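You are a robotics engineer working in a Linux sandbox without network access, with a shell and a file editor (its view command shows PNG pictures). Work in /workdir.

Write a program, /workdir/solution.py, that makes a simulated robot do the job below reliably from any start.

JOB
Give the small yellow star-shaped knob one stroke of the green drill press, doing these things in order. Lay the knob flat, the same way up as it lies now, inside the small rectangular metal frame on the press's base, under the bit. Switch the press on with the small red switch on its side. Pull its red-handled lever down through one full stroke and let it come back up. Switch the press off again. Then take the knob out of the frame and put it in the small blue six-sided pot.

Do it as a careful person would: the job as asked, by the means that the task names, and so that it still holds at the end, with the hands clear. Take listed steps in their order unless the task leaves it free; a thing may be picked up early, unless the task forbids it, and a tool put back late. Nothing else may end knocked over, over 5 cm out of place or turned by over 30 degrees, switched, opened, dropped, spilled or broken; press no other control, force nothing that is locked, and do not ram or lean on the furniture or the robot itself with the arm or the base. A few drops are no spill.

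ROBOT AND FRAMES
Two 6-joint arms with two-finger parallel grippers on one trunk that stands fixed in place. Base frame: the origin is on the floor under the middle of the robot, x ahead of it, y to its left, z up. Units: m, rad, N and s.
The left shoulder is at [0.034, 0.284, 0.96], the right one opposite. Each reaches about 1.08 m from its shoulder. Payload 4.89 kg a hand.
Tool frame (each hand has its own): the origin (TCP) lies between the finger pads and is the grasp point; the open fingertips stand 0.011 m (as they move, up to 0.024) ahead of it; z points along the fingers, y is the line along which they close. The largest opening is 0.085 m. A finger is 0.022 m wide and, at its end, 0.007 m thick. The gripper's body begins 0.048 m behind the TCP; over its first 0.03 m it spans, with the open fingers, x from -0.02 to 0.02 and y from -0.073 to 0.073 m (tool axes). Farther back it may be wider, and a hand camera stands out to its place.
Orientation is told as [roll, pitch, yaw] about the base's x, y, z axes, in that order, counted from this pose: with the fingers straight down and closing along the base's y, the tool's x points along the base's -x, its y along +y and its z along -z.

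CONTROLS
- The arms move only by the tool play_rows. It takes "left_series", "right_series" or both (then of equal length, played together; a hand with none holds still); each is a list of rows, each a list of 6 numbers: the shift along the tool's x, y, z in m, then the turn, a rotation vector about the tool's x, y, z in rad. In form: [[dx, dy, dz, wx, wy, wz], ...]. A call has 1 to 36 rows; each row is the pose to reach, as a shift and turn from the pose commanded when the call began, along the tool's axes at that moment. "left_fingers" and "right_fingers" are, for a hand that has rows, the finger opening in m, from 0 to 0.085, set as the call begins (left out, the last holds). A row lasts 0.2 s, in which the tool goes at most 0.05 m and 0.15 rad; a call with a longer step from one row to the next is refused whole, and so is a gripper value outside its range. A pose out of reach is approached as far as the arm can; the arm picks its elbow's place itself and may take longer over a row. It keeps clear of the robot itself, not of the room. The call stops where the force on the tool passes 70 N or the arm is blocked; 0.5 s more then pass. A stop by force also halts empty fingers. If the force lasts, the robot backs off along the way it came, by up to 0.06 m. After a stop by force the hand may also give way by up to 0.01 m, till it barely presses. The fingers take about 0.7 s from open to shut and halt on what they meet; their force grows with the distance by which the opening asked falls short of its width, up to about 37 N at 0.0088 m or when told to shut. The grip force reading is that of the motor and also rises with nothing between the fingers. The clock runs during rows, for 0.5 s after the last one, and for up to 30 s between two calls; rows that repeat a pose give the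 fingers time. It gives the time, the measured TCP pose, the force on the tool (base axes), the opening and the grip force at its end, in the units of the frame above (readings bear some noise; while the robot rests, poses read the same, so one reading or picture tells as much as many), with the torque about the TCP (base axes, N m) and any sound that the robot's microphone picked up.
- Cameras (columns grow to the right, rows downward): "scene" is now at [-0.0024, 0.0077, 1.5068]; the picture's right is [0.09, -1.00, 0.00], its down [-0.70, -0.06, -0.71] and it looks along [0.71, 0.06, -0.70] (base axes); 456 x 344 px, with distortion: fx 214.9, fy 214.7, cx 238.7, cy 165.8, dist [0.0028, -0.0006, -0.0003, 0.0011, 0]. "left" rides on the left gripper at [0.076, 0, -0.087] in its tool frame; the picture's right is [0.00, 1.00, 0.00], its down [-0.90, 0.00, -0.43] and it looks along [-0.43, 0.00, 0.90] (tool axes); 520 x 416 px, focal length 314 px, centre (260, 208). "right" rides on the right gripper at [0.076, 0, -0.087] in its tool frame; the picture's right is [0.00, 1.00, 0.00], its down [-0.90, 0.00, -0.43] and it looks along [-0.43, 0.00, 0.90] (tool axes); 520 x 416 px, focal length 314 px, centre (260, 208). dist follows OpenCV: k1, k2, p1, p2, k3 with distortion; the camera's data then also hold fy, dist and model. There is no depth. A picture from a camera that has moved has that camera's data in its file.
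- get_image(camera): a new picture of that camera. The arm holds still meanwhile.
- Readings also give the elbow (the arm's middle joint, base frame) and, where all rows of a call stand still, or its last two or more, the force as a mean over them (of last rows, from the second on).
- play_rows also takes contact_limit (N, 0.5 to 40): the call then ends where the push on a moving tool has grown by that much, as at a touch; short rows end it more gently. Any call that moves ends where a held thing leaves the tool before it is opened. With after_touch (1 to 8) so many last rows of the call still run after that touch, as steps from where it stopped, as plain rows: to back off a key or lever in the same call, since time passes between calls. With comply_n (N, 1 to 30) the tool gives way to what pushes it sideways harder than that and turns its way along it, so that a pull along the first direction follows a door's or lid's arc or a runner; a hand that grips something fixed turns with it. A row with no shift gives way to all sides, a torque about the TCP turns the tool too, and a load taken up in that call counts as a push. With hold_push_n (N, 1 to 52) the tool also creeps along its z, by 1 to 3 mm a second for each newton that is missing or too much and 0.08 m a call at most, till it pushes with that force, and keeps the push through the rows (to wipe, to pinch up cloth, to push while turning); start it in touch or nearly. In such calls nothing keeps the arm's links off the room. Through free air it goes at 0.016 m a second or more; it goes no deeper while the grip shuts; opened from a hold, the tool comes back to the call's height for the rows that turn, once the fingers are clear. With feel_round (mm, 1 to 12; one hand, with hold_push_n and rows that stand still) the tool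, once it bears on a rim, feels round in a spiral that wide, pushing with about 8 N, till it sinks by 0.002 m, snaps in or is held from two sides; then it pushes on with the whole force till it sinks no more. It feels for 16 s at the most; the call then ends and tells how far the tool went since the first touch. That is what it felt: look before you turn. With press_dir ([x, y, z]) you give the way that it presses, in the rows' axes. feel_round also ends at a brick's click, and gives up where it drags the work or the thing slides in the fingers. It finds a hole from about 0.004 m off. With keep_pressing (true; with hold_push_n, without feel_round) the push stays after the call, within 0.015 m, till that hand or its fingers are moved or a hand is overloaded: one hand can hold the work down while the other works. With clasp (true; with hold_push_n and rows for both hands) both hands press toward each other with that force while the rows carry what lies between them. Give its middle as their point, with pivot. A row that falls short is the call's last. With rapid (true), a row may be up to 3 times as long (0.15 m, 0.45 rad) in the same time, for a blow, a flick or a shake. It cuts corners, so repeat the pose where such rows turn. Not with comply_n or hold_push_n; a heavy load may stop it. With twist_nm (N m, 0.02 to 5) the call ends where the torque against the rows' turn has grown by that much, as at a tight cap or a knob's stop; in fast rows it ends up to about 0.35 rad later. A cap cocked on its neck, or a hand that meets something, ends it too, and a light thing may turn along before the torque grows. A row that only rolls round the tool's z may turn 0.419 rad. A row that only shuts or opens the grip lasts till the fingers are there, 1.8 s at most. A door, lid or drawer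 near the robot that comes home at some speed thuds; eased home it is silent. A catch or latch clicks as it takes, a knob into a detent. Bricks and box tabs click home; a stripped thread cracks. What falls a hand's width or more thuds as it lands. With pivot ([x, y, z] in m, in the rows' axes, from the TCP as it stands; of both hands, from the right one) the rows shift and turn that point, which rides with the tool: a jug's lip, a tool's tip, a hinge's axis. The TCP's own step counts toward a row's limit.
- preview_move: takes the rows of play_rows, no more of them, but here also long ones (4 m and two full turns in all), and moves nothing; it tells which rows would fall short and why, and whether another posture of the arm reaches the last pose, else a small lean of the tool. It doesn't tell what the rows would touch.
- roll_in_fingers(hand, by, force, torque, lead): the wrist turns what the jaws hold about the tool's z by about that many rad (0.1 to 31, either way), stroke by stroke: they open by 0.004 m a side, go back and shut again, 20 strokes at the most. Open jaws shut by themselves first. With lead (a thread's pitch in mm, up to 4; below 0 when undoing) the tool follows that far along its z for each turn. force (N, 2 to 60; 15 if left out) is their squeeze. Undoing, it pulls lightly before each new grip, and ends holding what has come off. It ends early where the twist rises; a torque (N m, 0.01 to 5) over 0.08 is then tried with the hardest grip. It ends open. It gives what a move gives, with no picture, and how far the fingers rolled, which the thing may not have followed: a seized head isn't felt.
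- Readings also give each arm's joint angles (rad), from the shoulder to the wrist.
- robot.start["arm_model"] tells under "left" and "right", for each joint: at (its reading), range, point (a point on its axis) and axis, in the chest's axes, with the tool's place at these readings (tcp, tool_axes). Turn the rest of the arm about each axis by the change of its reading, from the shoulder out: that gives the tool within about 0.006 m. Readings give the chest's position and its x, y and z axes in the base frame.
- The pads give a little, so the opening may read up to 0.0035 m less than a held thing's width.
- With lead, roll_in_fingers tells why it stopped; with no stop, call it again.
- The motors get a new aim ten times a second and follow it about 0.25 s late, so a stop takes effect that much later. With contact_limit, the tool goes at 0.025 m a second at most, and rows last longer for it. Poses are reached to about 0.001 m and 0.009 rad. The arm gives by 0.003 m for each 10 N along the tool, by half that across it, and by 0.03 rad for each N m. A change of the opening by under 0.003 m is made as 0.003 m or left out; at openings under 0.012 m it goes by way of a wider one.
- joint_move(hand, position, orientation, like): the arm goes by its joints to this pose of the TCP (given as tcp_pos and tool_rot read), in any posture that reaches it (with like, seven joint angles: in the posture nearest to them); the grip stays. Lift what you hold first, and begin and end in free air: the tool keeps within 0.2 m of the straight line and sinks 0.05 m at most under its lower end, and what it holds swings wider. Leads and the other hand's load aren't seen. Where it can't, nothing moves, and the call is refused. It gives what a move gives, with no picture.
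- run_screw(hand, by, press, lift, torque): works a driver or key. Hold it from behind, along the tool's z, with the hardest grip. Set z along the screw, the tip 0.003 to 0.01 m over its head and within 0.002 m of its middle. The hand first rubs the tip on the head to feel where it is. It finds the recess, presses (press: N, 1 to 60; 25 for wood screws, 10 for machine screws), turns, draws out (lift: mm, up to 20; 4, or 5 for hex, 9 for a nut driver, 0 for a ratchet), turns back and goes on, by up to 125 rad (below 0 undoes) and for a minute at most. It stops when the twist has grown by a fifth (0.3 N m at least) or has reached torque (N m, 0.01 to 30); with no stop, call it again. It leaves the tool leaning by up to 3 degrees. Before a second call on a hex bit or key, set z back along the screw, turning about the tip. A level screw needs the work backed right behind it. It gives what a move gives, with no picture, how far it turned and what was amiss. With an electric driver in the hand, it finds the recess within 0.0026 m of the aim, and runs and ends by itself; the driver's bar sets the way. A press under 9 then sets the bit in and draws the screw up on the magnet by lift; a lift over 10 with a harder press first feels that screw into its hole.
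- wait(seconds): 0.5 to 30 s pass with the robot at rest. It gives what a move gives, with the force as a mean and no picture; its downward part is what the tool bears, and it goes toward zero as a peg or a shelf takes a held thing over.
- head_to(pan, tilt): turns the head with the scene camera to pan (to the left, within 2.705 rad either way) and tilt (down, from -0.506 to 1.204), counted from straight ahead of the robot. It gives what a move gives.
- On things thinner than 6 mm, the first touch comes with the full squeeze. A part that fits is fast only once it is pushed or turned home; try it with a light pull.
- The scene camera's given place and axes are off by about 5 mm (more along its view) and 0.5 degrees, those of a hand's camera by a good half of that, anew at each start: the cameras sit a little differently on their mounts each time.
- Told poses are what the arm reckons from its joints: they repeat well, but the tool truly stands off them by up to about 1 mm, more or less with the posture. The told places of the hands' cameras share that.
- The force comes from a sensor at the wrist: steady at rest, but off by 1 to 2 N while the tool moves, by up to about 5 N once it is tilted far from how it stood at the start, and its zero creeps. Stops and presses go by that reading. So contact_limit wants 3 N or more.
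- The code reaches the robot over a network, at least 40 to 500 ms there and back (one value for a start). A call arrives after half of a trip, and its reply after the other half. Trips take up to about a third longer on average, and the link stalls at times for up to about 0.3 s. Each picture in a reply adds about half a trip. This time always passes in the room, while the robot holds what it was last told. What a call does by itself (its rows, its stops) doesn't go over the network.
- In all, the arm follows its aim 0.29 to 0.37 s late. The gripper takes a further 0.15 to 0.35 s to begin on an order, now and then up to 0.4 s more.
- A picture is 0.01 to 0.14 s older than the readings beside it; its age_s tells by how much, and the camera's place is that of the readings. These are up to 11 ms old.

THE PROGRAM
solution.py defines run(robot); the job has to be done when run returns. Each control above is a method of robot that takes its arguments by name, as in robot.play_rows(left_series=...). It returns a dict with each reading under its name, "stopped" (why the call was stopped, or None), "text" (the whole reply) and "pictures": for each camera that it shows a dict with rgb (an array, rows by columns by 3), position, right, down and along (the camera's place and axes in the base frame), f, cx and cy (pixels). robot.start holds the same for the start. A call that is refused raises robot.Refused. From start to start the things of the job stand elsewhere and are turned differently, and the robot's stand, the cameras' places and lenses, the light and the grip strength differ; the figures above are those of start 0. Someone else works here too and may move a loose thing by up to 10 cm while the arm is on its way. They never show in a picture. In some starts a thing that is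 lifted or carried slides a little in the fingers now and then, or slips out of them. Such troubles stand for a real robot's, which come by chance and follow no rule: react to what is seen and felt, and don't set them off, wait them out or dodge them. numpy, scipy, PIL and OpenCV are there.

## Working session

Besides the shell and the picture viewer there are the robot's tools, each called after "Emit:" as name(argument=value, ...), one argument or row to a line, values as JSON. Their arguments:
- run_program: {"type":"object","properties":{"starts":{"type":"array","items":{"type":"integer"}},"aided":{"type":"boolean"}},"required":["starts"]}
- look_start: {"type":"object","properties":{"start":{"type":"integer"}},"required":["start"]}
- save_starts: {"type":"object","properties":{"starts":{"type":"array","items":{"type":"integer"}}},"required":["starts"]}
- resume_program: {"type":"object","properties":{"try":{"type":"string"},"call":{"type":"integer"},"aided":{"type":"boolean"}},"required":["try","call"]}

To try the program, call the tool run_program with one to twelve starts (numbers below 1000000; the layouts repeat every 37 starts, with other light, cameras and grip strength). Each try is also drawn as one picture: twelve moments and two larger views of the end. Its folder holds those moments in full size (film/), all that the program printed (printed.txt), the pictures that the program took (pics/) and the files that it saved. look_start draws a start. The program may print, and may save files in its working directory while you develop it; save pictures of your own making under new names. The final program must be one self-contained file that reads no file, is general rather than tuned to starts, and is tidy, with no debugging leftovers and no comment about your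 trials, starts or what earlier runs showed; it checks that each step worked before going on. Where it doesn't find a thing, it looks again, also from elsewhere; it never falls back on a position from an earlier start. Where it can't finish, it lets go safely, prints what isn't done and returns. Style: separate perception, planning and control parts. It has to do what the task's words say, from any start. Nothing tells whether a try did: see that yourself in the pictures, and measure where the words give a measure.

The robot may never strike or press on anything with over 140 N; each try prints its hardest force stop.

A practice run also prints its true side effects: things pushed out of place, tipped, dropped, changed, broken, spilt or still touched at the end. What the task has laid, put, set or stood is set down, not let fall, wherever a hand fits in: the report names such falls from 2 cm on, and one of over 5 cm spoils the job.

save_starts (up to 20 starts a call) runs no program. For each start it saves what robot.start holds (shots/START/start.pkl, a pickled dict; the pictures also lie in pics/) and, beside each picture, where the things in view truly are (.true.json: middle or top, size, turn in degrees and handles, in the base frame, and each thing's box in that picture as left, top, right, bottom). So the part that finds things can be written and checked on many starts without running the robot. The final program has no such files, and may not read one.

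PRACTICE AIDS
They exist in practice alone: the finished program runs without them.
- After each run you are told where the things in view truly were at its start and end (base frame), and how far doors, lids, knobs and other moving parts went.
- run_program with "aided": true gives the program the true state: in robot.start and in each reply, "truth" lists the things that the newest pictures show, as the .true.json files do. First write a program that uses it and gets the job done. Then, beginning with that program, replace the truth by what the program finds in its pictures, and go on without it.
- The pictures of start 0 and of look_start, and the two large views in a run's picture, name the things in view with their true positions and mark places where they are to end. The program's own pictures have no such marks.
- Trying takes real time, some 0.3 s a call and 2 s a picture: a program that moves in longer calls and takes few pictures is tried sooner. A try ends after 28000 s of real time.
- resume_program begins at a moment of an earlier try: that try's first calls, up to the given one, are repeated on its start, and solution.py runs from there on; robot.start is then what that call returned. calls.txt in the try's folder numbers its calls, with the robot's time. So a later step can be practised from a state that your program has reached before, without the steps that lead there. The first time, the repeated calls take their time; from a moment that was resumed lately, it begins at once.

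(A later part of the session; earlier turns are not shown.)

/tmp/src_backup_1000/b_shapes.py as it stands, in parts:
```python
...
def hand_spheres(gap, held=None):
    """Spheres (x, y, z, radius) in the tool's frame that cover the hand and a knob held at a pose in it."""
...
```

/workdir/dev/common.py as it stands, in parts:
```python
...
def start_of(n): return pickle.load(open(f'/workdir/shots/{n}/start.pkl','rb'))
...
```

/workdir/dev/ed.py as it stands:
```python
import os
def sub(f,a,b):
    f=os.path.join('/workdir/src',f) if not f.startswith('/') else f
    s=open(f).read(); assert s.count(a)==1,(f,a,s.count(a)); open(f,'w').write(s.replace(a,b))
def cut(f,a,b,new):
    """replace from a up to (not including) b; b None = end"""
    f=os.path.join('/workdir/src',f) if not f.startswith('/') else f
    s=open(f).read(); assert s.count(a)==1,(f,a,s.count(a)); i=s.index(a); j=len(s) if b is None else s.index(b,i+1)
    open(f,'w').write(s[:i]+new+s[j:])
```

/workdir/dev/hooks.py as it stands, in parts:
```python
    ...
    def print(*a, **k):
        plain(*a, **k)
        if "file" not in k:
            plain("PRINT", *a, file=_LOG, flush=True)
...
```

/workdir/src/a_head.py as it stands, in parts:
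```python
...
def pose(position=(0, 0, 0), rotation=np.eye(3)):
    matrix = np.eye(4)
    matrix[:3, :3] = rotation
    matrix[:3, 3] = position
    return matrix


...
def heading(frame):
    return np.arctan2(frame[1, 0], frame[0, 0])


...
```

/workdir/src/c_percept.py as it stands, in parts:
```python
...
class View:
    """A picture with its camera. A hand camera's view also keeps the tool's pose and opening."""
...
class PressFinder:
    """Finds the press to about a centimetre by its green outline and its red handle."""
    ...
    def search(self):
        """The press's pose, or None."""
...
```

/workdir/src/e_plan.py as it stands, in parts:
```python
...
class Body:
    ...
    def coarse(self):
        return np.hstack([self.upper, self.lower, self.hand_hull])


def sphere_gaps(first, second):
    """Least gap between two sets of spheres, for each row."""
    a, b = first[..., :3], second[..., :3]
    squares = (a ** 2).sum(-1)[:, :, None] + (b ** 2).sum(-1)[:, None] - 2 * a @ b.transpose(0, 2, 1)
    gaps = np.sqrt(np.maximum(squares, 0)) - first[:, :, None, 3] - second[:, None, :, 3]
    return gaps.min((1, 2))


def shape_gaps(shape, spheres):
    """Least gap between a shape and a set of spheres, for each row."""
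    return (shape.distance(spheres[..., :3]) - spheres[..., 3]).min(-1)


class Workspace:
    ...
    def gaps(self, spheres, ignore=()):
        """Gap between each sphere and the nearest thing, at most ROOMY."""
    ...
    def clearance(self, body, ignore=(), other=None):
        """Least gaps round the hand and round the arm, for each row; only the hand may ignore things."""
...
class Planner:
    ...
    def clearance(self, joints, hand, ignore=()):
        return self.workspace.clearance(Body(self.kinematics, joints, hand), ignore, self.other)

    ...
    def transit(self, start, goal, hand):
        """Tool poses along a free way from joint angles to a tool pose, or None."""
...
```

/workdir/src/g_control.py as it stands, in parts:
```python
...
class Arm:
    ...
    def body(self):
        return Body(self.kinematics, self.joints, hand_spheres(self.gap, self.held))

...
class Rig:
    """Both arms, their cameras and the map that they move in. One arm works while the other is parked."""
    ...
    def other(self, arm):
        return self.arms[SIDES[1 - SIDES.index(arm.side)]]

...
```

```bash
cd /workdir; cat src/h_job.py
```

```text
# =============================================================================
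# The job
# =============================================================================

ATTEMPTS = 9
SWITCH_TOLERANCE = 0.003
SEARCH_PLACES = [(-0.08, -0.17), (0.1, -0.18), (-0.11, 0.0), (-0.08, 0.16), (0.1, 0.15), (-0.12, -0.33)]


def find_press(robot):
    """The press's rough pose and the scene view that shows it."""
    view = View(robot.start["pictures"]["scene"])
    for pan, tilt in ((0.0, 0.75), (-0.6, 0.75), (0.6, 0.75), (0.0, 1.0), (None, None)):
        press = PressFinder(view).search()
        if press is not None:
            return press, view
        if pan is not None:
            robot.head_to(pan=pan, tilt=tilt)
            view = View(robot.get_image(camera="scene")["pictures"]["scene"])
    raise Unfinished("the drill press wasn't found")


class Job:
    """The steps of the job. Each one looks, acts and checks, and is tried again after a setback."""

    def __init__(self, robot):
        press, view = find_press(robot)
        self.rig = Rig(robot, press)
        self.places = self.rig.workspace.places
        self.leads = {thing: [seen.pose for seen in find_standing(view, thing, press)] for thing in (Knob, Pot)}
        self.places.update({thing: leads[0] for thing, leads in self.leads.items() if leads})
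        self.switch = None
        self.running = self.fallen = False
        self.flaws = []

    def do(self, step):
        """Run a step, with empty hands, till it finds its own result as it should be."""
        for _ in range(ATTEMPTS):
            try:
                self.empty_hands()
                if step():
                    return
            except Setback as setback:
                print(f"Setback: {setback}.")
        raise Unfinished("it didn't work in several attempts")

    def empty_hands(self):
        for arm in self.rig.arms.values():
            if arm.held is not None:
                self.set_down(arm)
            if arm.lost_at is not None:
                self.places[Knob], arm.lost_at, self.fallen = self.beneath(arm.lost_at), None, True

    # ---- Finding the loose things -------------------------------------------

    def beneath(self, knob):
        """Where the knob would lie if it fell straight from a pose."""
        return level_pose(*knob[:2, 3], support_under(self.rig.press, knob[:3, 3]), heading(knob))

    def search_places(self, thing):
        """Where to look for a thing: where it last was, where the head's camera sees it, then all over."""
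        if thing in self.places:
            yield self.places[thing]
        yield from self.leads.pop(thing, [])[1:]
        for arm in self.rig.arms.values():
            self.rig.park(arm)
        yield from (seen.pose for seen in find_standing(self.rig.scene(), thing, self.rig.press))
        yield from (self.rig.press @ pose((x, y, -PLATE_THICKNESS)) for x, y in SEARCH_PLACES)

    def measure(self, thing, arm, place, looks):
        """Look for a thing round a place, from more sides if it is seen poorly. Gives its pose or None."""
        views = []
        for index, look in enumerate(looks):
            view = self.rig.look_at(arm, to_outer(place, thing.MIDDLE * Z), look)
            sightings = find_standing(self.rig.survey.anchored(view), thing, self.rig.press) if view else []
            debug_seen(self, thing, sightings)
            if not sightings:
                if index > 0 and not views:
                    break
                continue
            views.append(view)
            seen = rough = sightings[0]
            if thing is Knob and self.fallen:
                rough = min(sightings, key=lambda sighting: apart(sighting.pose, place))
                seen = find_fallen(views, self.rig.press, rough.pose)
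                debug_fallen(self, seen)
            if seen.agreement > GOOD_AGREEMENT:
                self.places[thing] = seen.pose
                if apart(seen.pose, place) < 0.03:
                    return seen.pose
            place = rough.pose
        return None

    def locate(self, thing, arm):
        """A thing's pose, measured from close above it."""
        self.rig.calibrate(arm)
        for place in self.search_places(thing):
            found = self.measure(thing, arm, place, CLOSE_LOOKS[thing])
            if found is not None:
                return found
        raise Unfinished(f"the {thing.NAME} wasn't found on the bench")

    def handy_arm(self, plans_for):
        """The arm with the best plans, one whose camera is calibrated by preference, and those plans."""
        return self.rig.choose(plans_for, lambda side: (side not in self.rig.surveyed) + 0.2 * (side == "left"))

    # ---- Handling the knob --------------------------------------------------

    def take(self, arm, plans, knob):
        """Grip the knob, by its hub unless it is overturned, and lift it."""
        opening, width = pick_gap(self.rig.press, knob), STAR_GAP if overturned(knob) else HUB_GAP
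        hover, hop, grip = self.rig.travel(arm, plans, opening)
        if not still_there(self.rig.picture(arm), Knob, self.rig.press, knob):
            raise Setback("the knob isn't where it was")
        with arm.leaving_by(hop, hover):
            arm.go(hop, grip, pace=SLOW, contact_limit=5)
            if np.linalg.norm(offset(arm.pose, grip)[:3]) < 0.005:
                arm.set_fingers(0.0)
            debug("gripped", arm.gap)
            if abs(arm.gap - width) > 0.19 * width:
                arm.set_fingers(opening)
                raise Setback("the fingers didn't get hold of the knob")
            arm.held = inverse(arm.pose) @ shifted(knob, (arm.pose[:3, 3] - grip[:3, 3]) * Z)
            self.fallen = overturned(knob)
            del self.places[Knob]

    def carry(self, arm, plans_for):
        """Carry the knob to the start of a plan, and plan anew if it has slid in the fingers on the way."""
        for _ in range(3):
            way = self.rig.travel(arm, plans_for(self.rig.planners[arm.side], arm.held))
            held = knob_in_hand(self.rig.picture(arm), arm.held, self.places.get(Pot))
            debug_held(self, arm)
            if held is arm.held:
                return way
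            arm.held = held
        raise Setback("the knob doesn't keep still in the fingers")

    def release(self, arm, gap):
        self.places[Knob] = self.beneath(arm.pose @ arm.held)
        arm.set_fingers(gap)

    def set_down(self, arm):
        """Lay the held knob on an open part of the bench."""
        hover, hop, _ = self.rig.travel(arm, set_downs(self.rig.planners[arm.side], arm.held))
        with arm.leaving_by(hop, hover):
            arm.go(hop, pace=SLOW, contact_limit=6)
            arm.touch(-(HOP_HEIGHT + 0.005) * Z)
            debug("set down", np.degrees(np.arccos(min(1, (arm.pose @ arm.held)[2, 2]))), arm.pose[2, 3] - hop[2, 3] + HOP_HEIGHT)
            self.release(arm, WIDEST_GAP)

    def move_to_open_bench(self, knob):
        arm, plans = self.handy_arm(lambda planner: picks_for_bench(planner, knob))
        if arm.side in self.rig.surveyed:
            self.take(arm, plans, knob)
            self.set_down(arm)
        else:
            self.rig.calibrate(arm)

    def land(self, arm, landing):
        """Lower the held knob onto the plate between the frame's walls."""
        for aside in (0, 0.0015, -0.0015, 0.003, -0.003):
            above = shifted(landing, aside * self.rig.press[:3, 1] + (FRAME_WALL + 0.002) * Z)
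            arm.go(above, pace=SLOW, contact_limit=6)
            arm.touch(-(FRAME_WALL + 0.006) * Z)
            debug("landed", aside, arm.pose[:3, 3] - landing[:3, 3])
            if arm.pose[2, 3] - landing[2, 3] < 0.7 * FRAME_WALL:
                return
            arm.shift(0.003 * Z)
        raise Setback("the knob didn't go into the frame")

    def seat(self, arm):
        """Lay the held knob in the frame and slide it up to the front wall."""
        hover, hop, seat, landing = self.carry(arm, seatings)
        ahead = self.rig.press[:3, 0]
        with arm.leaving_by(hop, hover):
            arm.go(hop, pace=SLOW, contact_limit=6)
            self.land(arm, landing)
            arm.shift(0.0007 * Z)
            arm.touch(((seat[:3, 3] - arm.aim[:3, 3]) @ ahead - 0.005) * ahead)
            debug("at wall", to_inner(self.rig.press, arm.pose[:3, 3]) - to_inner(self.rig.press, seat[:3, 3]))
            arm.shift(-0.0005 * Z)
            self.release(arm, NARROW_GAP)

    def is_seated(self, arm):
        """Whether the knob is seen flat in the frame, with its hub clear of the bit."""
        knob = self.measure(Knob, arm, self.places[Knob], SEAT_LOOKS)
        if knob is None:
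            return False
        x, y, _ = to_inner(self.rig.press, knob[:3, 3])
        return -0.0145 < x < -0.0098 and abs(y) < 0.004

    # ---- The steps ----------------------------------------------------------

    def lay_knob_in_frame(self):
        guess = self.places.get(Knob, self.rig.press)
        arm, _ = self.handy_arm(lambda planner: picks_for_frame(planner, guess) or picks_for_bench(planner, guess))
        knob = self.locate(Knob, arm)
        arm, plans = self.handy_arm(lambda planner: picks_for_frame(planner, knob))
        in_the_open = self.rig.press @ pose((*OPEN_BENCH, -PLATE_THICKNESS))
        _, easy_plans = self.handy_arm(lambda planner: picks_for_frame(planner, in_the_open))
        debug("pick", arm.side, cheapest(plans).cost, cheapest(easy_plans).cost)
        if not plans or plans[0].cost > cheapest(easy_plans).cost + 2.5:
            self.move_to_open_bench(knob)
        elif arm.side not in self.rig.surveyed:
            self.rig.calibrate(arm)
        else:
            self.take(arm, plans, knob)
            self.seat(arm)
            return self.is_seated(arm)
        return False

    def switch_on(self):
        return self.slide_switch(SWITCH_TRAVEL)

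    def switch_off(self):
        return self.slide_switch(0.0)

    def slide_switch(self, goal):
        """Straddle the slider and push it to one end of its travel."""
        arm, plans = self.rig.choose(switch_ways) if self.switch is None else self.switch[:2]
        way = self.rig.travel(arm, plans, SWITCH_GAP)
        reading = self.switch_reading(arm)
        self.switch = self.switch or (arm, [Plan(0.0, way)], reading)
        off_reading = self.switch[2]
        if abs(reading - off_reading - goal) > SWITCH_TOLERANCE:
            forward = -self.rig.press[:3, 0]
            travel = np.clip(reading - off_reading, 0, SWITCH_TRAVEL)
            before, after = (shifted(way[1], (place - SWITCH_TRAVEL / 2) * forward) for place in (travel, goal))
            push = np.sign(goal - travel) * forward
            if arm.go(backed(before, 0.02), before, pace=SLOW, contact_limit=8):
                self.running = True
                arm.go(shifted(after, 0.002 * push), pace=CAREFUL)
                debug("switch sliding", arm.force @ push, arm.gap)
                arm.touch(0.014 * push, 6, (0.0015, 0.02))
                debug("switch end", (arm.pose[:3, 3] - after[:3, 3]) @ push, arm.force @ push, arm.gap)
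                arm.go(after, pace=SLOW)
            arm.go(backed(arm.aim, 0.02), way[0])
            reading = self.switch_reading(arm)
        done = abs(reading - off_reading - goal) <= SWITCH_TOLERANCE
        self.running = goal > 0 or not done
        return done

    def switch_reading(self, arm):
        reading = switch_travel(self.rig.picture(arm), self.rig.press)
        debug("switch", reading)
        if reading is None:
            raise Setback("the switch isn't seen")
        return reading

    def pull_lever(self):
        """Cage the handle, pull till the stroke ends and go back up with it."""
        arm, plans = self.rig.choose(lever_ways)
        path = self.rig.travel(arm, plans, LEVER_GAP)
        if not handle_seen(self.rig.picture(arm), self.rig.press, 0.0):
            raise Setback("the lever's handle isn't seen")
        if not arm.go(path[1], pace=SLOW, contact_limit=8):
            arm.go(path[0])
            raise Setback("the fingers didn't go round the handle")
        arm.follow(path.between(0.0, FREE_STROKE), STEADY)
        for _ in range(2):
            arm.follow(path.between(path.angle_of(arm.aim), path.ANGLES[-1]), CAREFUL, contact_limit=14)
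            reached = path.angle_of(arm.pose)
            if reached > FULL_STROKE:
                break
        debug("lever", np.degrees(reached), arm.force, arm.gap)
        if not handle_seen(self.rig.picture(arm), self.rig.press, min(reached, LEVER_STROKE)):
            arm.go(backed(arm.aim, 0.04))
            raise Setback("the handle got away from the fingers")
        debug_truth()
        arm.follow(path.between(reached, 0.0), STEADY)
        arm.go(path[0])
        if reached <= FULL_STROKE:
            self.flaws.append("the stroke ended early, against something solid")
        if not handle_seen(self.rig.picture(arm), self.rig.press, 0.0):
            raise Unfinished("the lever didn't come back up")
        return True

    def put_knob_in_pot(self):
        knob, pot = (self.places.get(thing, self.rig.press) for thing in (Knob, Pot))
        arm, _ = self.handy_arm(lambda planner: picks_for_pot(planner, knob, pot))
        if self.is_potted(arm):
            return True
        knob = self.locate(Knob, arm)
        plans = picks_for_pot(self.rig.planners[arm.side], knob, self.places[Pot])
        if not plans:
            self.move_to_open_bench(knob)
            return False
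        self.take(arm, plans, knob)
        hover, end = self.hover_over_pot(arm)
        with arm.leaving_by(hover):
            arm.go(end, pace=CAREFUL, contact_limit=3.5)
            debug("in pot", arm.pose[:3, 3] - end[:3, 3])
            debug_look(self, arm)
            if arm.pose[2, 3] - end[2, 3] > 0.012:
                raise Setback("the knob didn't go down into the pot")
            arm.shift(0.002 * Z)
            self.release(arm, POT_GAP)
        return self.is_potted(arm)

    def hover_over_pot(self, arm):
        """Carry the knob over the pot, and follow the pot if it has been moved meanwhile."""
        for _ in range(3):
            pot = self.places[Pot]
            way = self.carry(arm, lambda planner, held: pottings(planner, arm.joints, pot, held))
            if still_there(self.rig.latest, Pot, self.rig.press, pot):
                return way
            arm.shift(0.04 * Z)
            self.locate(Pot, arm)
        raise Setback("the pot isn't seen under the knob")

    def is_potted(self, arm):
        pot = self.locate(Pot, arm)
        return knob_in_pot(self.rig.latest, pot)

    def stand_clear(self):
        for arm in self.rig.arms.values():
            self.rig.park(arm)
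        return True

    def give_up(self):
        """Leave things safe: the knob set down, the press off and the hands clear, as far as that can be done."""
        for step in (self.switch_off, self.stand_clear) if self.running else (self.stand_clear,):
            with contextlib.suppress(Setback, Unfinished):
                self.do(step)


def run(robot):
    debug_start(robot)
    try:
        job = Job(robot)
    except Unfinished as trouble:
        print(f"Nothing is done, because {trouble}.")
        return
    steps = [("lay the knob in the frame", job.lay_knob_in_frame), ("switch the press on", job.switch_on),
             ("pull the lever", job.pull_lever), ("switch the press off", job.switch_off),
             ("put the knob in the pot", job.put_knob_in_pot), ("move the hands clear", job.stand_clear)]
    for index, (name, step) in enumerate(steps):
        try:
            debug("STEP", name)
            job.do(step)
        except Unfinished as trouble:
            job.give_up()
            print(f"Stopped, because {trouble}. Not done: " + "; ".join(name for name, _ in steps[index:]) + ".")
            return
    print("Not done in full: " + "; ".join(job.flaws) + "." if job.flaws else "The job is done.")
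```

```bash
cd /workdir; cat src/f_moves.py
```

```text
# ---- Manoeuvres -------------------------------------------------------------

Plan = collections.namedtuple("Plan", "cost poses")
NO_PLAN = Plan(np.inf, None)

HUB_GAP, STAR_GAP = 2 * Knob.HUB_RADIUS, 0.039
NARROW_GAP, WIDE_GAP, WIDEST_GAP = 0.03, 0.04, 0.058
VIEW_GAP, POT_GAP, SWITCH_GAP, LEVER_GAP = 0.05, 0.021, 0.017, 0.034
GRIP_HEIGHT = Knob.STAR_HEIGHT + 0.0025
HOVER_HEIGHT, HOP_HEIGHT = 0.025, FRAME_WALL + 0.004
SEAT_X, LANDING_X = -0.0116, -0.0065
FREE_STROKE, FULL_STROKE = rad(54), LEVER_STROKE - rad(3)
OPEN_BENCH = (-0.05, -0.16)

# A look is a camera's distance, its slant from straight down and its bearing to the press in degrees (None: any).
SURVEY_LOOKS = [(0.26, 40, 0), (0.22, 35, -55), (0.18, 42, 0), (0.22, 35, 55),
                (0.25, 30, 25), (0.25, 30, -25), (0.2, 50, 0)]
CLOSE_LOOKS = {Knob: [(0.195, 20, None), (0.19, 32, 60), (0.19, 32, -60), (0.2, 42, 0)],
               Pot: [(0.22, 10, None), (0.22, 12, 60), (0.22, 12, -60), (0.26, 20, 0)]}
SEAT_LOOKS = [(0.18, 30, 60), (0.18, 30, -60), (0.18, 35, 0)]


def ranked(costs, pose_lists, count=4):
    """The cheapest few as plans."""
    return [Plan(costs[i], pose_lists[i]) for i in np.argsort(costs)[:count] if np.isfinite(costs[i])]


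def best_of(plans):
    return ranked([plan.cost for plan in plans], [plan.poses for plan in plans])


def cheapest(plans):
    return min(plans, key=lambda plan: plan.cost, default=NO_PLAN)


def backed(tool, distance):
    return tool @ pose(-distance * Z)


def leaning(azimuth, tilt):
    """Tool axes with the fingers pointing down and toward the azimuth, the camera underneath."""
    return turn(Z, azimuth) @ turn(Y, -tilt) @ FINGERS_DOWN


def askew_to(press, tool):
    """How far the hand is turned from facing the press's front."""
    return abs(heading(inverse(press) @ tool @ pose(rotation=FINGERS_DOWN)))


def parking(planner, side):
    """Poses with the whole arm at the robot's side, out of the other arm's way."""
    sign = 1 if side == "left" else -1
    options = np.array(list(itertools.product(np.arange(0.05, 0.5, 0.1), (0.5, 0.6, 0.7, 0.8), (0.95, 1.05, 1.15))))
    tools = np.array([pose((x, sign * y, z), leaning(sign * rad(45), 0.0)) for x, y, z in options])
    hand = hand_spheres(VIEW_GAP)
    spheres = Body(planner.kinematics, np.nan_to_num(planner.kinematics.joints_for(tools)), hand).coarse()
    inward = (spheres[..., 3] - sign * spheres[..., 1]).max(1)
    costs = planner.costs(tools[:, None], hand, need=0.02, wanted=0.04)
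    return ranked(costs + 8 * inward + options @ (1, -0.5, -0.5), tools[:, None])


def viewing(target, distance, azimuth, slant, roll):
    """The pose of a camera that looks at a target along an azimuth, slanted from straight down."""
    rotation = leaning(azimuth, slant) @ turn(Z, np.pi / 2 + roll)
    return pose(target - distance * rotation[:, 2], rotation)


def viewpoints(planner, joints, held, target, look):
    """Tool poses with an open sight of a target, close to a given look, the best first."""
    workspace = planner.workspace
    distance, slant, azimuth = look
    wish = np.array([distance, rad(azimuth or 0), rad(slant), 0])
    options = np.array(list(itertools.product((distance, 1.25 * distance), rad(np.arange(-120, 121, 15)),
                                              rad(slant + np.array([-12, 0, 12, 24])), rad([-45, 0, 45]))))
    cameras = np.array([viewing(target, far, heading(workspace.press) + bearing, lean, roll)
                        for far, bearing, lean, roll in options])
    past_the_knob = pose(rotation=turn(X, 0.0 if held is None else rad(-19)))
    tools = cameras @ past_the_knob @ inverse(CAMERA_MOUNT)
    liking = np.abs(options - wish) @ (5, 0.1 if azimuth is None else 2, 2, 0.3)
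    liking += planner.effort(planner.kinematics.joints_for(tools), joints)
    sight = spheres_along(target - 0.03 * cameras[:, :3, 2], cameras[:, :3, 3], 12, -workspace.doubt)
    targets = [thing.NAME for thing, place in workspace.places.items() if apart(place, pose(target)) < thing.RADIUS]
    hidden = shortfall(workspace.gaps(sight, ("bench", "plate", "bit", "knob", *targets)).min(1), 0.025)
    hand = hand_spheres(VIEW_GAP if held is None else HUB_GAP, held)
    return ranked(planner.costs(tools[:, None], hand, need=0.012, wanted=0.03) + liking + 8 * hidden, tools[:, None])


def hub_grip(azimuth, tilt):
    """The tool pose, from the knob's foot, that holds its hub with the fingers' lowest corners just over the star."""
    rotation = leaning(azimuth, tilt)
    behind = FINGER_HALF_WIDTH * max(0, 1 - tilt / rad(40)) * turn(Z, azimuth)[:, 0]
    return pose(GRIP_HEIGHT * Z - behind - rotation @ (FINGER_HALF_WIDTH, 0, fingertip(HUB_GAP)), rotation)


def star_grip(knob, azimuth, tilt):
    """The tool pose that holds a knob across its star, with the fingertips a little past the middle."""
    return backed(pose(to_outer(knob, Knob.STAR_HEIGHT / 2 * Z), leaning(azimuth, tilt)), fingertip(STAR_GAP) - 0.007)


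def overturned(knob):
    return knob[2, 2] < np.cos(rad(60))


def under_chuck(press, knob):
    return np.linalg.norm(to_inner(press, knob[:3, 3])[:2]) < 0.05


def way_down(press, knob, grip):
    """Hover, hop and grip poses for taking or leaving the knob: from above, or level under the chuck."""
    back = unit(grip[:3, 2] * (-1, -1, 0) + 1e-9 * X) * (0.045 if under_chuck(press, knob) else 0.015)
    rise = HOVER_HEIGHT + max(0.0, press[2, 3] - underside(placed(knob, Knob.spheres())))
    return [shifted(grip, back + rise * Z), shifted(grip, HOP_HEIGHT * Z - 0.03 * back), grip]


def pick_gap(press, knob):
    if overturned(knob):
        return WIDEST_GAP
    return NARROW_GAP if under_chuck(press, knob) else WIDE_GAP


def seating_way(press, held, angle):
    """Hover, hop, seat and landing poses of the tool that lay a held knob in the frame at a heading.

    The seat is against the frame's front wall: there the bit passes the hub and the lever has its full stroke.
    """
    seat = press @ level_pose(SEAT_X, 0, 0, angle)
    way = way_down(press, seat, seat @ inverse(held))
    return [*way, shifted(way[-1], (LANDING_X - SEAT_X) * press[:3, 0])]


def seatings(planner, held):
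    """Ways to lay a held knob in the frame, the best first."""
    press = planner.workspace.press
    facing = heading(inverse(held) @ pose(rotation=FINGERS_DOWN))
    bearings = rad(np.arange(-60, 61, 10))
    ways = [seating_way(press, held, bearing - facing) for bearing in bearings]
    return ranked(planner.costs(ways, hand_spheres(NARROW_GAP), ("knob",), wanted=0.008) + np.abs(bearings), ways)


def picks(planner, knob, tilts):
    """Ways to take the knob by its hub, from any side with one of the tilts, the best first."""
    if overturned(knob):
        return []
    press, foot = planner.workspace.press, unspun(knob)
    options = np.array(list(itertools.product(rad(np.arange(-180, 180, 10)), tilts)))
    ways = [way_down(press, knob, foot @ hub_grip(heading(press) + bearing, tilt)) for bearing, tilt in options]
    costs = planner.costs(ways, hand_spheres(pick_gap(press, knob)), ("knob",), wanted=0.012)
    return ranked(costs + np.abs(options) @ (0.2, 1), ways)


def picks_for_frame(planner, knob):
    """Ways to take the knob, the best first; their cost includes laying it in the frame as it is then held."""
    plans = []
    for tilt in rad([42, 46, 50, 55]):
        laying = cheapest(seatings(planner, inverse(hub_grip(0.0, tilt))))
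        plans += [Plan(plan.cost - tilt + laying.cost, plan.poses) for plan in picks(planner, knob, [tilt])]
    return best_of(plans)


def picks_for_bench(planner, knob):
    """Ways to take the knob, the best first. An overturned one is taken so that the wrist can turn it far back."""
    if not overturned(knob):
        return picks(planner, knob, rad([0, 15, 30, 42]))
    on_its_head = knob[2, 2] < np.cos(rad(165))
    leans = rad(np.arange(0, 360, 30)) if on_its_head else [np.arctan2(knob[1, 2], knob[0, 2])]
    options = np.array(list(itertools.product(leans, (1, -1), rad(np.arange(-30, 56, 5)))))
    grips = [star_grip(knob, lean + np.pi * (sign > 0), sign * swing) for lean, sign, swing in options]
    ways = [way_down(planner.workspace.press, knob, grip) for grip in grips]
    return ranked(planner.costs(ways, hand_spheres(WIDEST_GAP), ("knob",), wanted=0.005) - 3 * options[:, 2], ways)


def set_downs(planner, held):
    """Ways to lay a held knob on an open part of the bench, as upright as the hand allows, the best first."""
    press = planner.workspace.press
    hang = np.arctan2(-held[0, 2], -held[2, 2])
    sloped = pose(rotation=turn(held[1, :3], hang - np.clip(hang, rad(-50), rad(50)))) @ inverse(held)
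    resting = shifted(sloped, -underside(placed(sloped, hand_spheres(HUB_GAP, held))) * Z)
    spots = itertools.product((-0.13, -0.08, -0.03, 0.02), (-0.2, -0.16, -0.12, 0.12, 0.16), [-PLATE_THICKNESS])
    options = np.array([(*spot, angle) for spot in spots for angle in rad(np.arange(-180, 180, 30))])
    knobs = [press @ level_pose(*option) for option in options]
    ways = [way_down(press, knob, knob @ resting) for knob in knobs]
    around = np.array([(*to_outer(knob, 0.02 * Z), Knob.RADIUS) for knob in knobs])
    crowded = shortfall(planner.workspace.gaps(around, ("bench", "knob")), 0.05)
    askew = np.array([askew_to(press, way[0]) for way in ways])
    far = np.hypot(*(options[:, :2] - OPEN_BENCH).T)
    costs = planner.costs(ways, hand_spheres(WIDEST_GAP), ("bench", "knob"), wanted=0.012)
    return ranked(costs + 8 * crowded + 0.3 * askew + 3 * far, ways)


def pot_way(pot, held, azimuth, tilt, ahead):
    """Hover and end poses of the tool that put a held knob on the pot's floor."""
    turned = leaning(azimuth, tilt) @ held[:3, :3]
    lowest = (Knob.rim() @ turned.T)[:, 2].min()
    star = pot[:3, 3] + ahead * turn(Z, azimuth)[:, 0] + (Pot.FLOOR - lowest) * Z
    end = pose(star - Knob.STAR_HEIGHT / 2 * turned[:, 2] * (1, 1, 0), turned) @ inverse(held)
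    return [shifted(end, (Pot.HEIGHT - Pot.FLOOR + 0.015) * Z), end]


def pottings(planner, joints, pot, held):
    """Ways to put a held knob in the pot, the best first."""
    options = itertools.product(rad(np.arange(-180, 180, 15)), rad([15, 20, 24, 28]), (-0.0015, 0))
    ways = np.array([pot_way(pot, held, *option) for option in options])
    spheres = placed(inverse(pot) @ ways[:, 1], hand_spheres(POT_GAP, held))
    room = (Pot.wall_distance(spheres[..., :3]) - spheres[..., 3]).min(1)
    slopes = np.arccos(np.clip((ways[:, 1] @ held)[:, 2, 2], -1, 1))
    effort = np.nan_to_num(planner.effort(planner.kinematics.joints_for(ways[:, 0]), joints))
    costs = planner.costs(ways, hand_spheres(POT_GAP), ("knob", "pot"))
    return ranked(costs + 500 * np.maximum(0.003 - room, 0) + 2 * slopes ** 2 + effort, ways)


def picks_for_pot(planner, knob, pot):
    """Ways to take the knob, the best first; their cost includes putting it in the pot."""
    taking = picks(planner, knob, rad([30, 34, 38, 42, 48]))
    if not taking:
        return []
    grip = taking[0].poses[-1]
    putting = cheapest(pottings(planner, planner.kinematics.joints_for(grip[None])[0], pot, inverse(grip) @ knob))
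    return [Plan(plan.cost + putting.cost, plan.poses) for plan in taking]


def switch_ways(planner):
    """Standoff and straddle poses at the middle of the switch's travel, the best first."""
    press = planner.workspace.press
    ways, liking = [], []
    for swing, tilt, flip in itertools.product(rad([0, -12, 12, -24, 24]), rad(np.arange(30, 91, 10)), (0, np.pi)):
        rotation = leaning(swing - np.pi / 2, tilt)
        corner = SWITCH_OFF + (-SWITCH_TRAVEL / 2, -0.0035 + 0.012 * abs(np.sin(swing)),
                               0.008 * (np.sin(tilt) - np.cos(tilt)))
        middle = press @ pose(corner - rotation @ (-FINGER_HALF_WIDTH, 0, fingertip(SWITCH_GAP)),
                              rotation @ turn(Z, flip))
        ways.append([backed(middle, 0.05), middle,
                     *(shifted(middle, sign * 0.022 * press[:3, 0]) for sign in (-1, 1))])
        liking.append(3 * abs(swing) + 0.5 * abs(tilt - rad(65)))
    return ranked(planner.costs(ways, hand_spheres(SWITCH_GAP), ("switch",), 0.001, 0.003) + liking, ways)


class LeverPath:
    """Tool poses that cage the handle through the stroke; swing is about the lever, lean toward its pivot."""

    ANGLES = np.linspace(0, LEVER_STROKE + rad(7), 11)
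    SWINGS, LEANS = rad(np.arange(-45, 61, 15)), rad(np.arange(-45, 91, 15))
    FROM_THE_SIDE = np.array([[0, 1, 0], [0, 0, 1], [1, 0, 0]])
    GRIP_RADIUS = 0.195

    def __init__(self, press, flip, stances):
        self.press, self.flip, self.stances = press, flip, np.array(stances)

    @classmethod
    def on_lever(cls, angle, swing, lean, flip):
        rotation = turn(Z, swing) @ turn(X, -lean) @ cls.FROM_THE_SIDE @ turn(Z, flip)
        depth = 0.008 + 0.008 * min(1.0, angle / LEVER_STROKE)
        return backed(pose(cls.GRIP_RADIUS * Z, rotation), fingertip(LEVER_GAP) - depth)

    def at(self, angle):
        swing, lean = (np.interp(angle, self.ANGLES, column) for column in self.stances.T)
        return self.press @ lever_frame(angle) @ self.on_lever(angle, swing, lean, self.flip)

    def between(self, first, last):
        return [self.at(angle) for angle in np.linspace(first, last, 41)[1:]]

    def __getitem__(self, index):
        """The standoff and the caging pose at the lever's rest."""
        return (backed(self.at(0.0), 0.06), self.at(0.0))[index]

    def angle_of(self, tool):
        angles = np.linspace(0, self.ANGLES[-1], 171)
        return min(angles, key=lambda angle: np.linalg.norm(self.at(angle)[:3, 3] - tool[:3, 3]))

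    @classmethod
    def best(cls, planner, flip):
        """The cheapest sequence of stances, stage by stage."""
        press, hand = planner.workspace.press, hand_spheres(LEVER_GAP)
        stances = np.array(list(itertools.product(cls.SWINGS, cls.LEANS)))
        change = np.abs(stances[:, None] - stances)
        steps = np.where(change.max(-1) < rad(16), 2 * (change ** 2).sum(-1) + 0.3 * change.sum(-1), np.inf)
        liking = 0.4 * stances[:, 0] ** 2 + 0.2 * (stances[:, 1] - rad(30)) ** 2
        costs, joints = [], []
        for angle in cls.ANGLES:
            local = np.array([cls.on_lever(angle, *stance, flip) for stance in stances])
            at_rest = placed(lever_frame(0.0) @ local, hand)
            fits = np.minimum(shape_gaps(ROD, at_rest) - 0.006, shape_gaps(HANDLE, at_rest)) > 0.001
            tools = press @ lever_frame(angle) @ local
            joints.append(planner.kinematics.joints_for(tools))
            tightness = planner.costs(tools[:, None], hand, ("handle", "rod"), 0.003, 0.012)
            if not costs:
                tightness += planner.costs(backed(tools, 0.06)[:, None], hand, need=0.01, wanted=0.025)
            costs.append(np.where(fits, tightness + liking, np.inf))
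        jumps = [np.abs(later[:, None] - earlier).max(-1) for earlier, later in zip(joints, joints[1:])]
        total, chain = cheapest_chain(costs, [np.where(jump < 0.6, steps, np.inf) for jump in jumps])
        path = cls(press, flip, stances[chain])
        way = [path[0], path[1], *path.between(0.0, cls.ANGLES[-1])]
        return Plan(total, path) if np.isfinite(total) and planner.passable(way, hand, ("handle", "rod")) else NO_PLAN


def lever_ways(planner):
    """Paths through the stroke, with the hand's camera on either side, the best first."""
    return best_of([LeverPath.best(planner, flip) for flip in (0, np.pi)])
```

```bash
cd /workdir; ls runs/020_start9052 runs/020_start9052/* | head -60; cat runs/020_start9052/calls.txt | head -20; cat dev/t_plan.py; cat dev/common.py
```

```text
runs/020_start9052/calls.txt
runs/020_start9052/film.png
runs/020_start9052/log.txt
runs/020_start9052/printed.txt
runs/020_start9052/solution.py
runs/020_start9052/v01_None.pkl
runs/020_start9052/v02_right.pkl
runs/020_start9052/v03_right.pkl
runs/020_start9052/v04_right.pkl
runs/020_start9052/v05_right.pkl
runs/020_start9052/v06_right.pkl
runs/020_start9052/v07_right.pkl

runs/020_start9052:
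calls.txt
film
film.png
log.txt
pics
printed.txt
solution.py
v01_None.pkl
v02_right.pkl
v03_right.pkl
v04_right.pkl
v05_right.pkl
v06_right.pkl
v07_right.pkl

runs/020_start9052/film:
00_0s.png
01_17s.png
02_17s.png
03_24s.png
04_24s.png
05_33s.png
06_33s.png
07_41s.png
08_41s.png
09_47s.png
10_47s.png
11_49s.png

runs/020_start9052/pics:
000_left.json
000_left.png
000_right.json
000_right.png
000_scene.json
000_scene.png
004_right.json
004_right.png
007_right.json
007_right.png
009_right.json
009_right.png
012_right.json
012_right.png
014_right.json
014_right.png
1 17.2 s play_rows
2 20.0 s play_rows
3 20.2 s get_image
4 24.4 s play_rows
5 24.6 s get_image
6 28.7 s play_rows
7 28.9 s get_image
8 33.5 s play_rows
9 33.7 s get_image
10 37.3 s play_rows
11 37.5 s get_image
12 41.2 s play_rows
13 41.4 s get_image
14 45.0 s play_rows
15 47.2 s play_rows
16 49.3 s play_rows
from common import *
import time
def setup(n):
    s=start_of(n);T=truth_of(n);P=true_press(T);W=Workspace(P,0.0)
    K=true_thing(T,KN);O=true_thing(T,PO)@level_pose(0,0,0,rad(30)); W.places={Knob:K,Pot:O}
    pl={h:Planner(Kinematics(s,h),W) for h in('left','right')}
    pk={h:parking(pl[h],h)[0] for h in pl}
    q={h:pl[h].kinematics.joints_for(np.array(pk[h].poses))[0] for h in pl}
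    for h,o in(('left','right'),('right','left')): pl[h].other=Body(pl[o].kinematics,q[o],hand_spheres(0.085))
    return s,P,W,K,O,pl,pk,q
def azt(P,G):
    z=P[:3,:3].T@G[:3,2]; return '%4d/%2d'%(round(np.degrees(np.arctan2(z[1],z[0]))),round(np.degrees(np.arccos(-z[2]))))
if __name__=='__main__':
  for n in map(int,sys.argv[1:]) if sys.argv[1:] else range(37):
    s,P,W,K,O,pl,pk,q=setup(n); print(n,[pk[h].poses[0][:3,3] for h in pl])
    for h in pl:
        t=time.time(); W.places[Knob]=K; p=cheapest(picks_for_frame(pl[h],K)); out='   %5s pick %5.2f '%(h,p.cost)
        if p.poses is not None:
            held=inverse(p.poses[-1])@K; z=cheapest(seatings(pl[h],held)); out+=azt(P,p.poses[-1])+' seat %.2f '%z.cost+azt(P,z.poses[-1])
        else: out+=' '*25
        t1=time.time(); W.places[Knob]=P@level_pose(SEAT_X,0,0,0)
        w=cheapest(switch_ways(pl[h])); out+=' | sw %5.2f '%w.cost+(azt(P,w.poses[1]) if w.poses else ' '*7)
        t2=time.time()
        l=cheapest([LeverPath.best(pl[h],f) for f in(0,np.pi)]); out+=' | lev %5.2f '%l.cost
        if l.poses: out+='%d '%l.poses.flip+' '.join('%d,%d'%tuple(np.round(np.degrees(x))) for x in l.poses.stances[::2])
        print(out,' t %.1f %.1f %.1f'%(t1-t,t2-t1,time.time()-t2),flush=True)
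import sys,glob
for f in sorted(glob.glob('/workdir/src/[a-z]_*.py'))+['/workdir/dev/hooks.py']:
    exec(compile(open(f).read(),f,'exec'),globals())
import pickle,json
def truth_of(n):
    T={}
    for f in glob.glob(f'/workdir/shots/{n%37}/pics/*.true.json'):
        for t in json.load(open(f))['things']: T.setdefault(t['name'],t)
    return T
def start_of(n): return pickle.load(open(f'/workdir/shots/{n}/start.pkl','rb'))
def true_press(T):
    j=T['drill press jig']; return pose(j['top'],turn(Z,rad(j['yaw']+90)))
def true_thing(T,name):
    t=T[name]; return pose([*t['centre'][:2],t['foot_top_z'][0]],turn(Z,rad(t['yaw'])))
KN,PO='printed star knob','printed plant pot'
def load_view(f):
    D=pickle.load(open(f,'rb')); v=View(D['pic'],D['side'],D['tool'],D['gap'])
    if D['side']: v.camera=v.tool@CAMERA_MOUNT@nudge(D['mounts'][D['side']])
    return v,D
```

Emit:
save_starts(
  starts=[9052],
)

```text
shots/9052: start.pkl, pics/000_scene.true.json, pics/000_right.true.json, pics/000_left.true.json
```

View /workdir/runs/020_start9052/film/00_0s.png

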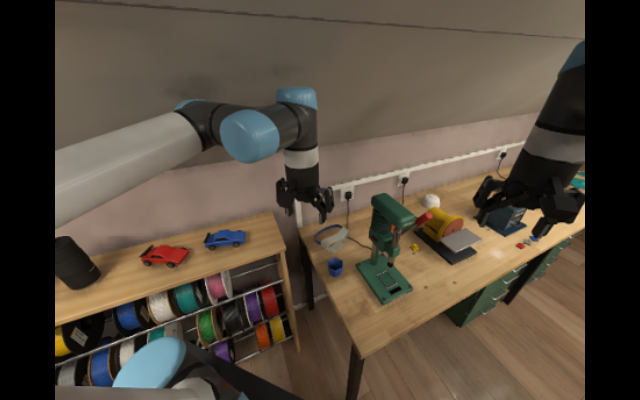

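```bash
cd /workdir/dev; cat > t_start.py <<'E'
from common import *
import time
n=int(sys.argv[1])
s=start_of(n)
class R:
    start=s
v=View(s['pictures']['scene'])
P=PressFinder(v).search()
rig=Rig(R(),P)
for h,a in rig.arms.items():
    print(h,a.pose[:3,3],a.joints, rig.parks[h][0][:3,3])
    b=a.body(); o=rig.other(a).body(); W=rig.workspace
    outer=np.hstack([b.lower,b.hand_hull])
    print('room',W.gaps(np.hstack([b.upper,b.lower])).min(1),'trunk',[shape_gaps(x,outer) for x in W.TRUNK],[shape_gaps(x,b.upper) for x in W.TRUNK[1:]],
      'self',sphere_gaps(outer[:,7:],b.upper[:,:9]),sphere_gaps(b.hand_hull,b.lower[:,:7])+0.01,'other',sphere_gaps(b.coarse(),o.coarse())-0.02)
E
python t_start.py 9052; python t_start.py 24
```

```text
right [ 0.4352 -0.1883  1.2464] [ 0.244 -0.134  1.429  1.295  1.571  0.246] [ 0.05 -0.8   0.95]
room [0.04] trunk [array([0.4494]), array([0.3459]), array([0.2539])] [array([0.1855]), array([0.134])] self [0.2625] [0.109] other [0.2617]
left [0.4078 0.2418 1.1771] [ 0.122 -0.29   1.728  1.438  1.571  0.122] [0.05 0.7  1.05]
room [-0.0252] trunk [array([0.376]), array([0.342]), array([0.2473])] [array([0.1849]), array([0.1349])] self [0.2579] [0.1089] other [0.2617]
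right [ 0.3652 -0.1317  1.3062] [ 0.431 -0.134  1.265  1.131  1.569  0.433] [ 0.05 -0.8   0.95]
room [0.04] trunk [array([0.4763]), array([0.2864]), array([0.1815])] [array([0.1954]), array([0.1529])] self [0.2632] [0.1092] other [0.0959]
left [0.3643 0.1342 1.2186] [ 0.428 -0.208  1.56   1.354  1.571  0.428] [0.05 0.7  1.05]
room [-0.0129] trunk [array([0.3945]), array([0.2711]), array([0.1803])] [array([0.1953]), array([0.1662])] self [0.2623] [0.109] other [0.0959]
```

```bash
cd /workdir/dev; cat > t_park.py <<'E'
from common import *
import time,os
def rig_of(n):
    s=start_of(n)
    class R: start=s
    f=f'/tmp/P_{n}.pkl'
    if not os.path.exists(f): pickle.dump(PressFinder(View(s['pictures']['scene'])).search(),open(f,'wb'))
    return Rig(R(),pickle.load(open(f,'rb')))
if __name__=='__main__':
  for n in map(int,sys.argv[1:]):
    rig=rig_of(n); out='%5d h%4.0f'%(n,np.degrees(heading(rig.press)))
    for h,a in rig.arms.items():
        pl=rig.planners[h]; pl.other=rig.other(a).body(); hand=hand_spheres(0.085); ok=0;t=time.time()
        for seed in range(3):
            pl.random=np.random.default_rng(seed)
            ok+=pl.transit(a.joints,rig.parks[h][0],hand) is not None
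        out+='  %s start %.3f park %s ok %d t %.1f'%(h,pl.clearance(a.joints[None],hand).min(),rig.parks[h][0][:3,3],ok,(time.time()-t)/3)
    print(out,flush=True)
E
(OMP_NUM_THREADS=1 python t_park.py 9052 $(seq 0 19) > /tmp/pa.txt &  OMP_NUM_THREADS=1 python t_park.py $(seq 20 39) > /tmp/pb.txt; wait); cat /tmp/pa.txt /tmp/pb.txt
```

```text
 9052 h  45  right start 0.040 park [ 0.05 -0.8   0.95] ok 3 t 0.0  left start -0.025 park [0.05 0.7  1.05] ok 1 t 3.5
    0 h  44  right start 0.040 park [ 0.05 -0.8   0.95] ok 3 t 0.0  left start -0.012 park [0.05 0.8  1.05] ok 3 t 1.9
    1 h   1  right start 0.040 park [ 0.05 -0.8   0.95] ok 3 t 0.0  left start 0.040 park [0.05 0.8  0.95] ok 3 t 0.0
    2 h  46  right start 0.040 park [ 0.05 -0.8   0.95] ok 3 t 0.0  left start 0.001 park [0.05 0.7  0.95] ok 3 t 1.7
    3 h  45  right start 0.040 park [ 0.05 -0.8   0.95] ok 3 t 0.0  left start -0.006 park [0.05 0.8  0.95] ok 3 t 1.3
    4 h  -1  right start -0.032 park [ 0.05 -0.8   0.95] ok 3 t 0.0  left start 0.032 park [0.05 0.8  0.95] ok 3 t 0.8
    5 h  45  right start 0.040 park [ 0.05 -0.8   0.95] ok 3 t 0.0  left start -0.014 park [0.05 0.7  1.05] ok 3 t 2.6
    6 h  44  right start 0.040 park [ 0.05 -0.8   0.95] ok 3 t 0.0  left start -0.022 park [0.05 0.8  0.95] ok 3 t 1.5
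    7 h  42  right start 0.040 park [ 0.05 -0.8   0.95] ok 3 t 0.0  left start -0.001 park [0.05 0.8  0.95] ok 3 t 0.9
    8 h   0  right start 0.026 park [ 0.05 -0.8   0.95] ok 3 t 0.0  left start 0.040 park [0.05 0.8  0.95] ok 3 t 0.0
    9 h  46  right start 0.040 park [ 0.05 -0.8   0.95] ok 3 t 0.0  left start 0.009 park [0.05 0.8  1.05] ok 3 t 1.0
   10 h  46  right start 0.040 park [ 0.05 -0.8   0.95] ok 3 t 0.0  left start -0.018 park [0.05 0.8  1.05] ok 3 t 1.1
   11 h  45  right start 0.040 park [ 0.05 -0.8   0.95] ok 3 t 0.0  left start 0.001 park [0.05 0.8  0.95] ok 3 t 1.7
   12 h  45  right start 0.040 park [ 0.05 -0.8   0.95] ok 3 t 0.0  left start -0.020 park [0.05 0.8  0.95] ok 3 t 0.0
   13 h  43  right start 0.040 park [ 0.05 -0.8   0.95] ok 3 t 0.0  left start 0.016 park [0.05 0.8  1.05] ok 3 t 1.4
   14 h  46  right start 0.040 park [ 0.05 -0.8   0.95] ok 3 t 0.0  left start -0.010 park [0.05 0.8  1.05] ok 3 t 1.1
   15 h  46  right start 0.040 park [ 0.05 -0.8   0.95] ok 3 t 0.0  left start 0.003 park [0.05 0.7  0.95] ok 3 t 1.9
   16 h  -0  right start -0.015 park [ 0.05 -0.8   0.95] ok 3 t 0.6  left start 0.005 park [0.05 0.8  0.95] ok 3 t 0.6
   17 h  -1  right start 0.040 park [ 0.05 -0.8   0.95] ok 3 t 0.0  left start 0.040 park [0.05 0.8  0.95] ok 3 t 0.0
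   18 h  -1  right start 0.040 park [ 0.05 -0.8   0.95] ok 3 t 0.0  left start 0.040 park [0.05 0.8  0.95] ok 3 t 0.0
   19 h  45  right start 0.040 park [ 0.05 -0.8   0.95] ok 3 t 0.0  left start -0.013 park [0.05 0.8  0.95] ok 3 t 1.0
   20 h  45  right start 0.040 park [ 0.05 -0.8   0.95] ok 3 t 0.0  left start -0.014 park [0.05 0.7  1.05] ok 3 t 1.9
   21 h  -1  right start 0.040 park [ 0.05 -0.8   0.95] ok 3 t 0.0  left start 0.040 park [0.05 0.8  0.95] ok 3 t 0.0
   22 h  47  right start 0.040 park [ 0.05 -0.8   0.95] ok 3 t 0.0  left start 0.008 park [0.05 0.7  0.95] ok 3 t 2.3
   23 h  42  right start 0.040 park [ 0.05 -0.8   0.95] ok 3 t 0.0  left start -0.004 park [0.05 0.8  0.95] ok 3 t 1.1
   24 h  44  right start 0.040 park [ 0.05 -0.8   0.95] ok 3 t 0.0  left start -0.013 park [0.05 0.7  1.05] ok 3 t 2.2
   25 h  45  right start 0.040 park [ 0.05 -0.8   0.95] ok 3 t 0.0  left start 0.007 park [0.05 0.8  0.95] ok 3 t 1.0
   26 h  44  right start 0.040 park [ 0.05 -0.8   0.95] ok 3 t 0.0  left start -0.015 park [0.05 0.8  0.95] ok 3 t 1.4
   27 h  -2  right start 0.040 park [ 0.05 -0.8   0.95] ok 3 t 0.0  left start 0.040 park [0.05 0.8  0.95] ok 3 t 0.9
   28 h   1  right start 0.040 park [ 0.05 -0.8   0.95] ok 3 t 0.0  left start 0.040 park [0.05 0.8  0.95] ok 3 t 0.0
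   29 h  46  right start 0.040 park [ 0.05 -0.8   0.95] ok 3 t 0.0  left start -0.033 park [0.05 0.7  1.05] ok 2 t 3.2
   30 h  45  right start 0.040 park [ 0.05 -0.8   0.95] ok 3 t 0.0  left start -0.028 park [0.05 0.8  0.95] ok 3 t 1.1
   31 h  46  right start 0.040 park [ 0.05 -0.8   0.95] ok 3 t 0.0  left start 0.005 park [0.05 0.8  0.95] ok 3 t 1.1
   32 h  46  right start 0.040 park [ 0.05 -0.8   0.95] ok 3 t 0.0  left start -0.021 park [0.05 0.8  0.95] ok 3 t 1.7
   33 h  46  right start 0.040 park [ 0.05 -0.8   0.95] ok 3 t 0.0  left start -0.023 park [0.05 0.8  1.05] ok 3 t 1.1
   34 h  -2  right start 0.019 park [ 0.05 -0.8   0.95] ok 3 t 0.0  left start 0.040 park [0.05 0.8  0.95] ok 3 t 0.0
   35 h  -1  right start 0.040 park [ 0.05 -0.8   0.95] ok 3 t 0.0  left start 0.040 park [0.05 0.8  0.95] ok 3 t 0.0
   36 h  43  right start 0.040 park [ 0.05 -0.8   0.95] ok 3 t 0.0  left start -0.000 park [0.05 0.8  0.95] ok 3 t 1.0
   37 h  45  right start 0.040 park [ 0.05 -0.8   0.95] ok 3 t 0.0  left start -0.014 park [0.05 0.7  0.95] ok 3 t 1.9
   38 h  -1  right start 0.040 park [ 0.05 -0.8   0.95] ok 3 t 0.0  left start 0.040 park [0.05 0.8  0.95] ok 3 t 0.0
   39 h  46  right start 0.040 park [ 0.05 -0.8   0.95] ok 3 t 0.0  left start -0.012 park [0.05 0.7  0.95] ok 3 t 1.2
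```

```bash
cd /workdir/dev; cat > /tmp/e1.py <<'E'
import sys; sys.path.insert(0,'/workdir/dev')
from ed import *
import inspect; print(inspect.getsource(sub))
E
python /tmp/e1.py; cat > t_margin.py <<'E'
from t_park import *
for n in map(int,sys.argv[1:]):
    rig=rig_of(n); a=rig.arms['left']; pl=rig.planners['left']; pl.other=rig.other(a).body(); hand=hand_spheres(0.085)
    out='%5d'%n
    for m in (0.03,0.025,0.02,0.014,0.008):
        pl.MARGIN=m; ok=0;t=time.time()
        for seed in range(5):
            pl.random=np.random.default_rng(seed)
            ok+=pl.transit(a.joints,rig.parks['left'][0],hand) is not None
        out+='  m %.3f ok %d t %.1f'%(m,ok,(time.time()-t)/5)
    print(out,flush=True)
E
(OMP_NUM_THREADS=1 python t_margin.py 9052 5 22 > /tmp/pa.txt &  OMP_NUM_THREADS=1 python t_margin.py 29 24 20 > /tmp/pb.txt; wait); cat /tmp/pa.txt /tmp/pb.txt
```

```text
def sub(f,a,b):
    f=os.path.join('/workdir/src',f) if not f.startswith('/') else f
    s=open(f).read(); assert s.count(a)==1,(f,a,s.count(a)); open(f,'w').write(s.replace(a,b))

 9052  m 0.030 ok 5 t 3.0  m 0.025 ok 5 t 2.2  m 0.020 ok 3 t 2.4  m 0.014 ok 5 t 1.8  m 0.008 ok 5 t 1.5
    5  m 0.030 ok 4 t 3.1  m 0.025 ok 5 t 2.5  m 0.020 ok 5 t 2.4  m 0.014 ok 5 t 1.7  m 0.008 ok 5 t 1.6
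   22  m 0.030 ok 5 t 1.8  m 0.025 ok 4 t 1.9  m 0.020 ok 5 t 1.7  m 0.014 ok 5 t 1.5  m 0.008 ok 5 t 1.5
   29  m 0.030 ok 0 t 4.0  m 0.025 ok 3 t 3.3  m 0.020 ok 4 t 2.8  m 0.014 ok 4 t 2.7  m 0.008 ok 4 t 2.6
   24  m 0.030 ok 5 t 2.3  m 0.025 ok 5 t 2.2  m 0.020 ok 5 t 2.0  m 0.014 ok 5 t 1.7  m 0.008 ok 5 t 1.4
   20  m 0.030 ok 5 t 1.8  m 0.025 ok 5 t 1.3  m 0.020 ok 5 t 1.4  m 0.014 ok 5 t 1.2  m 0.008 ok 5 t 1.3
```

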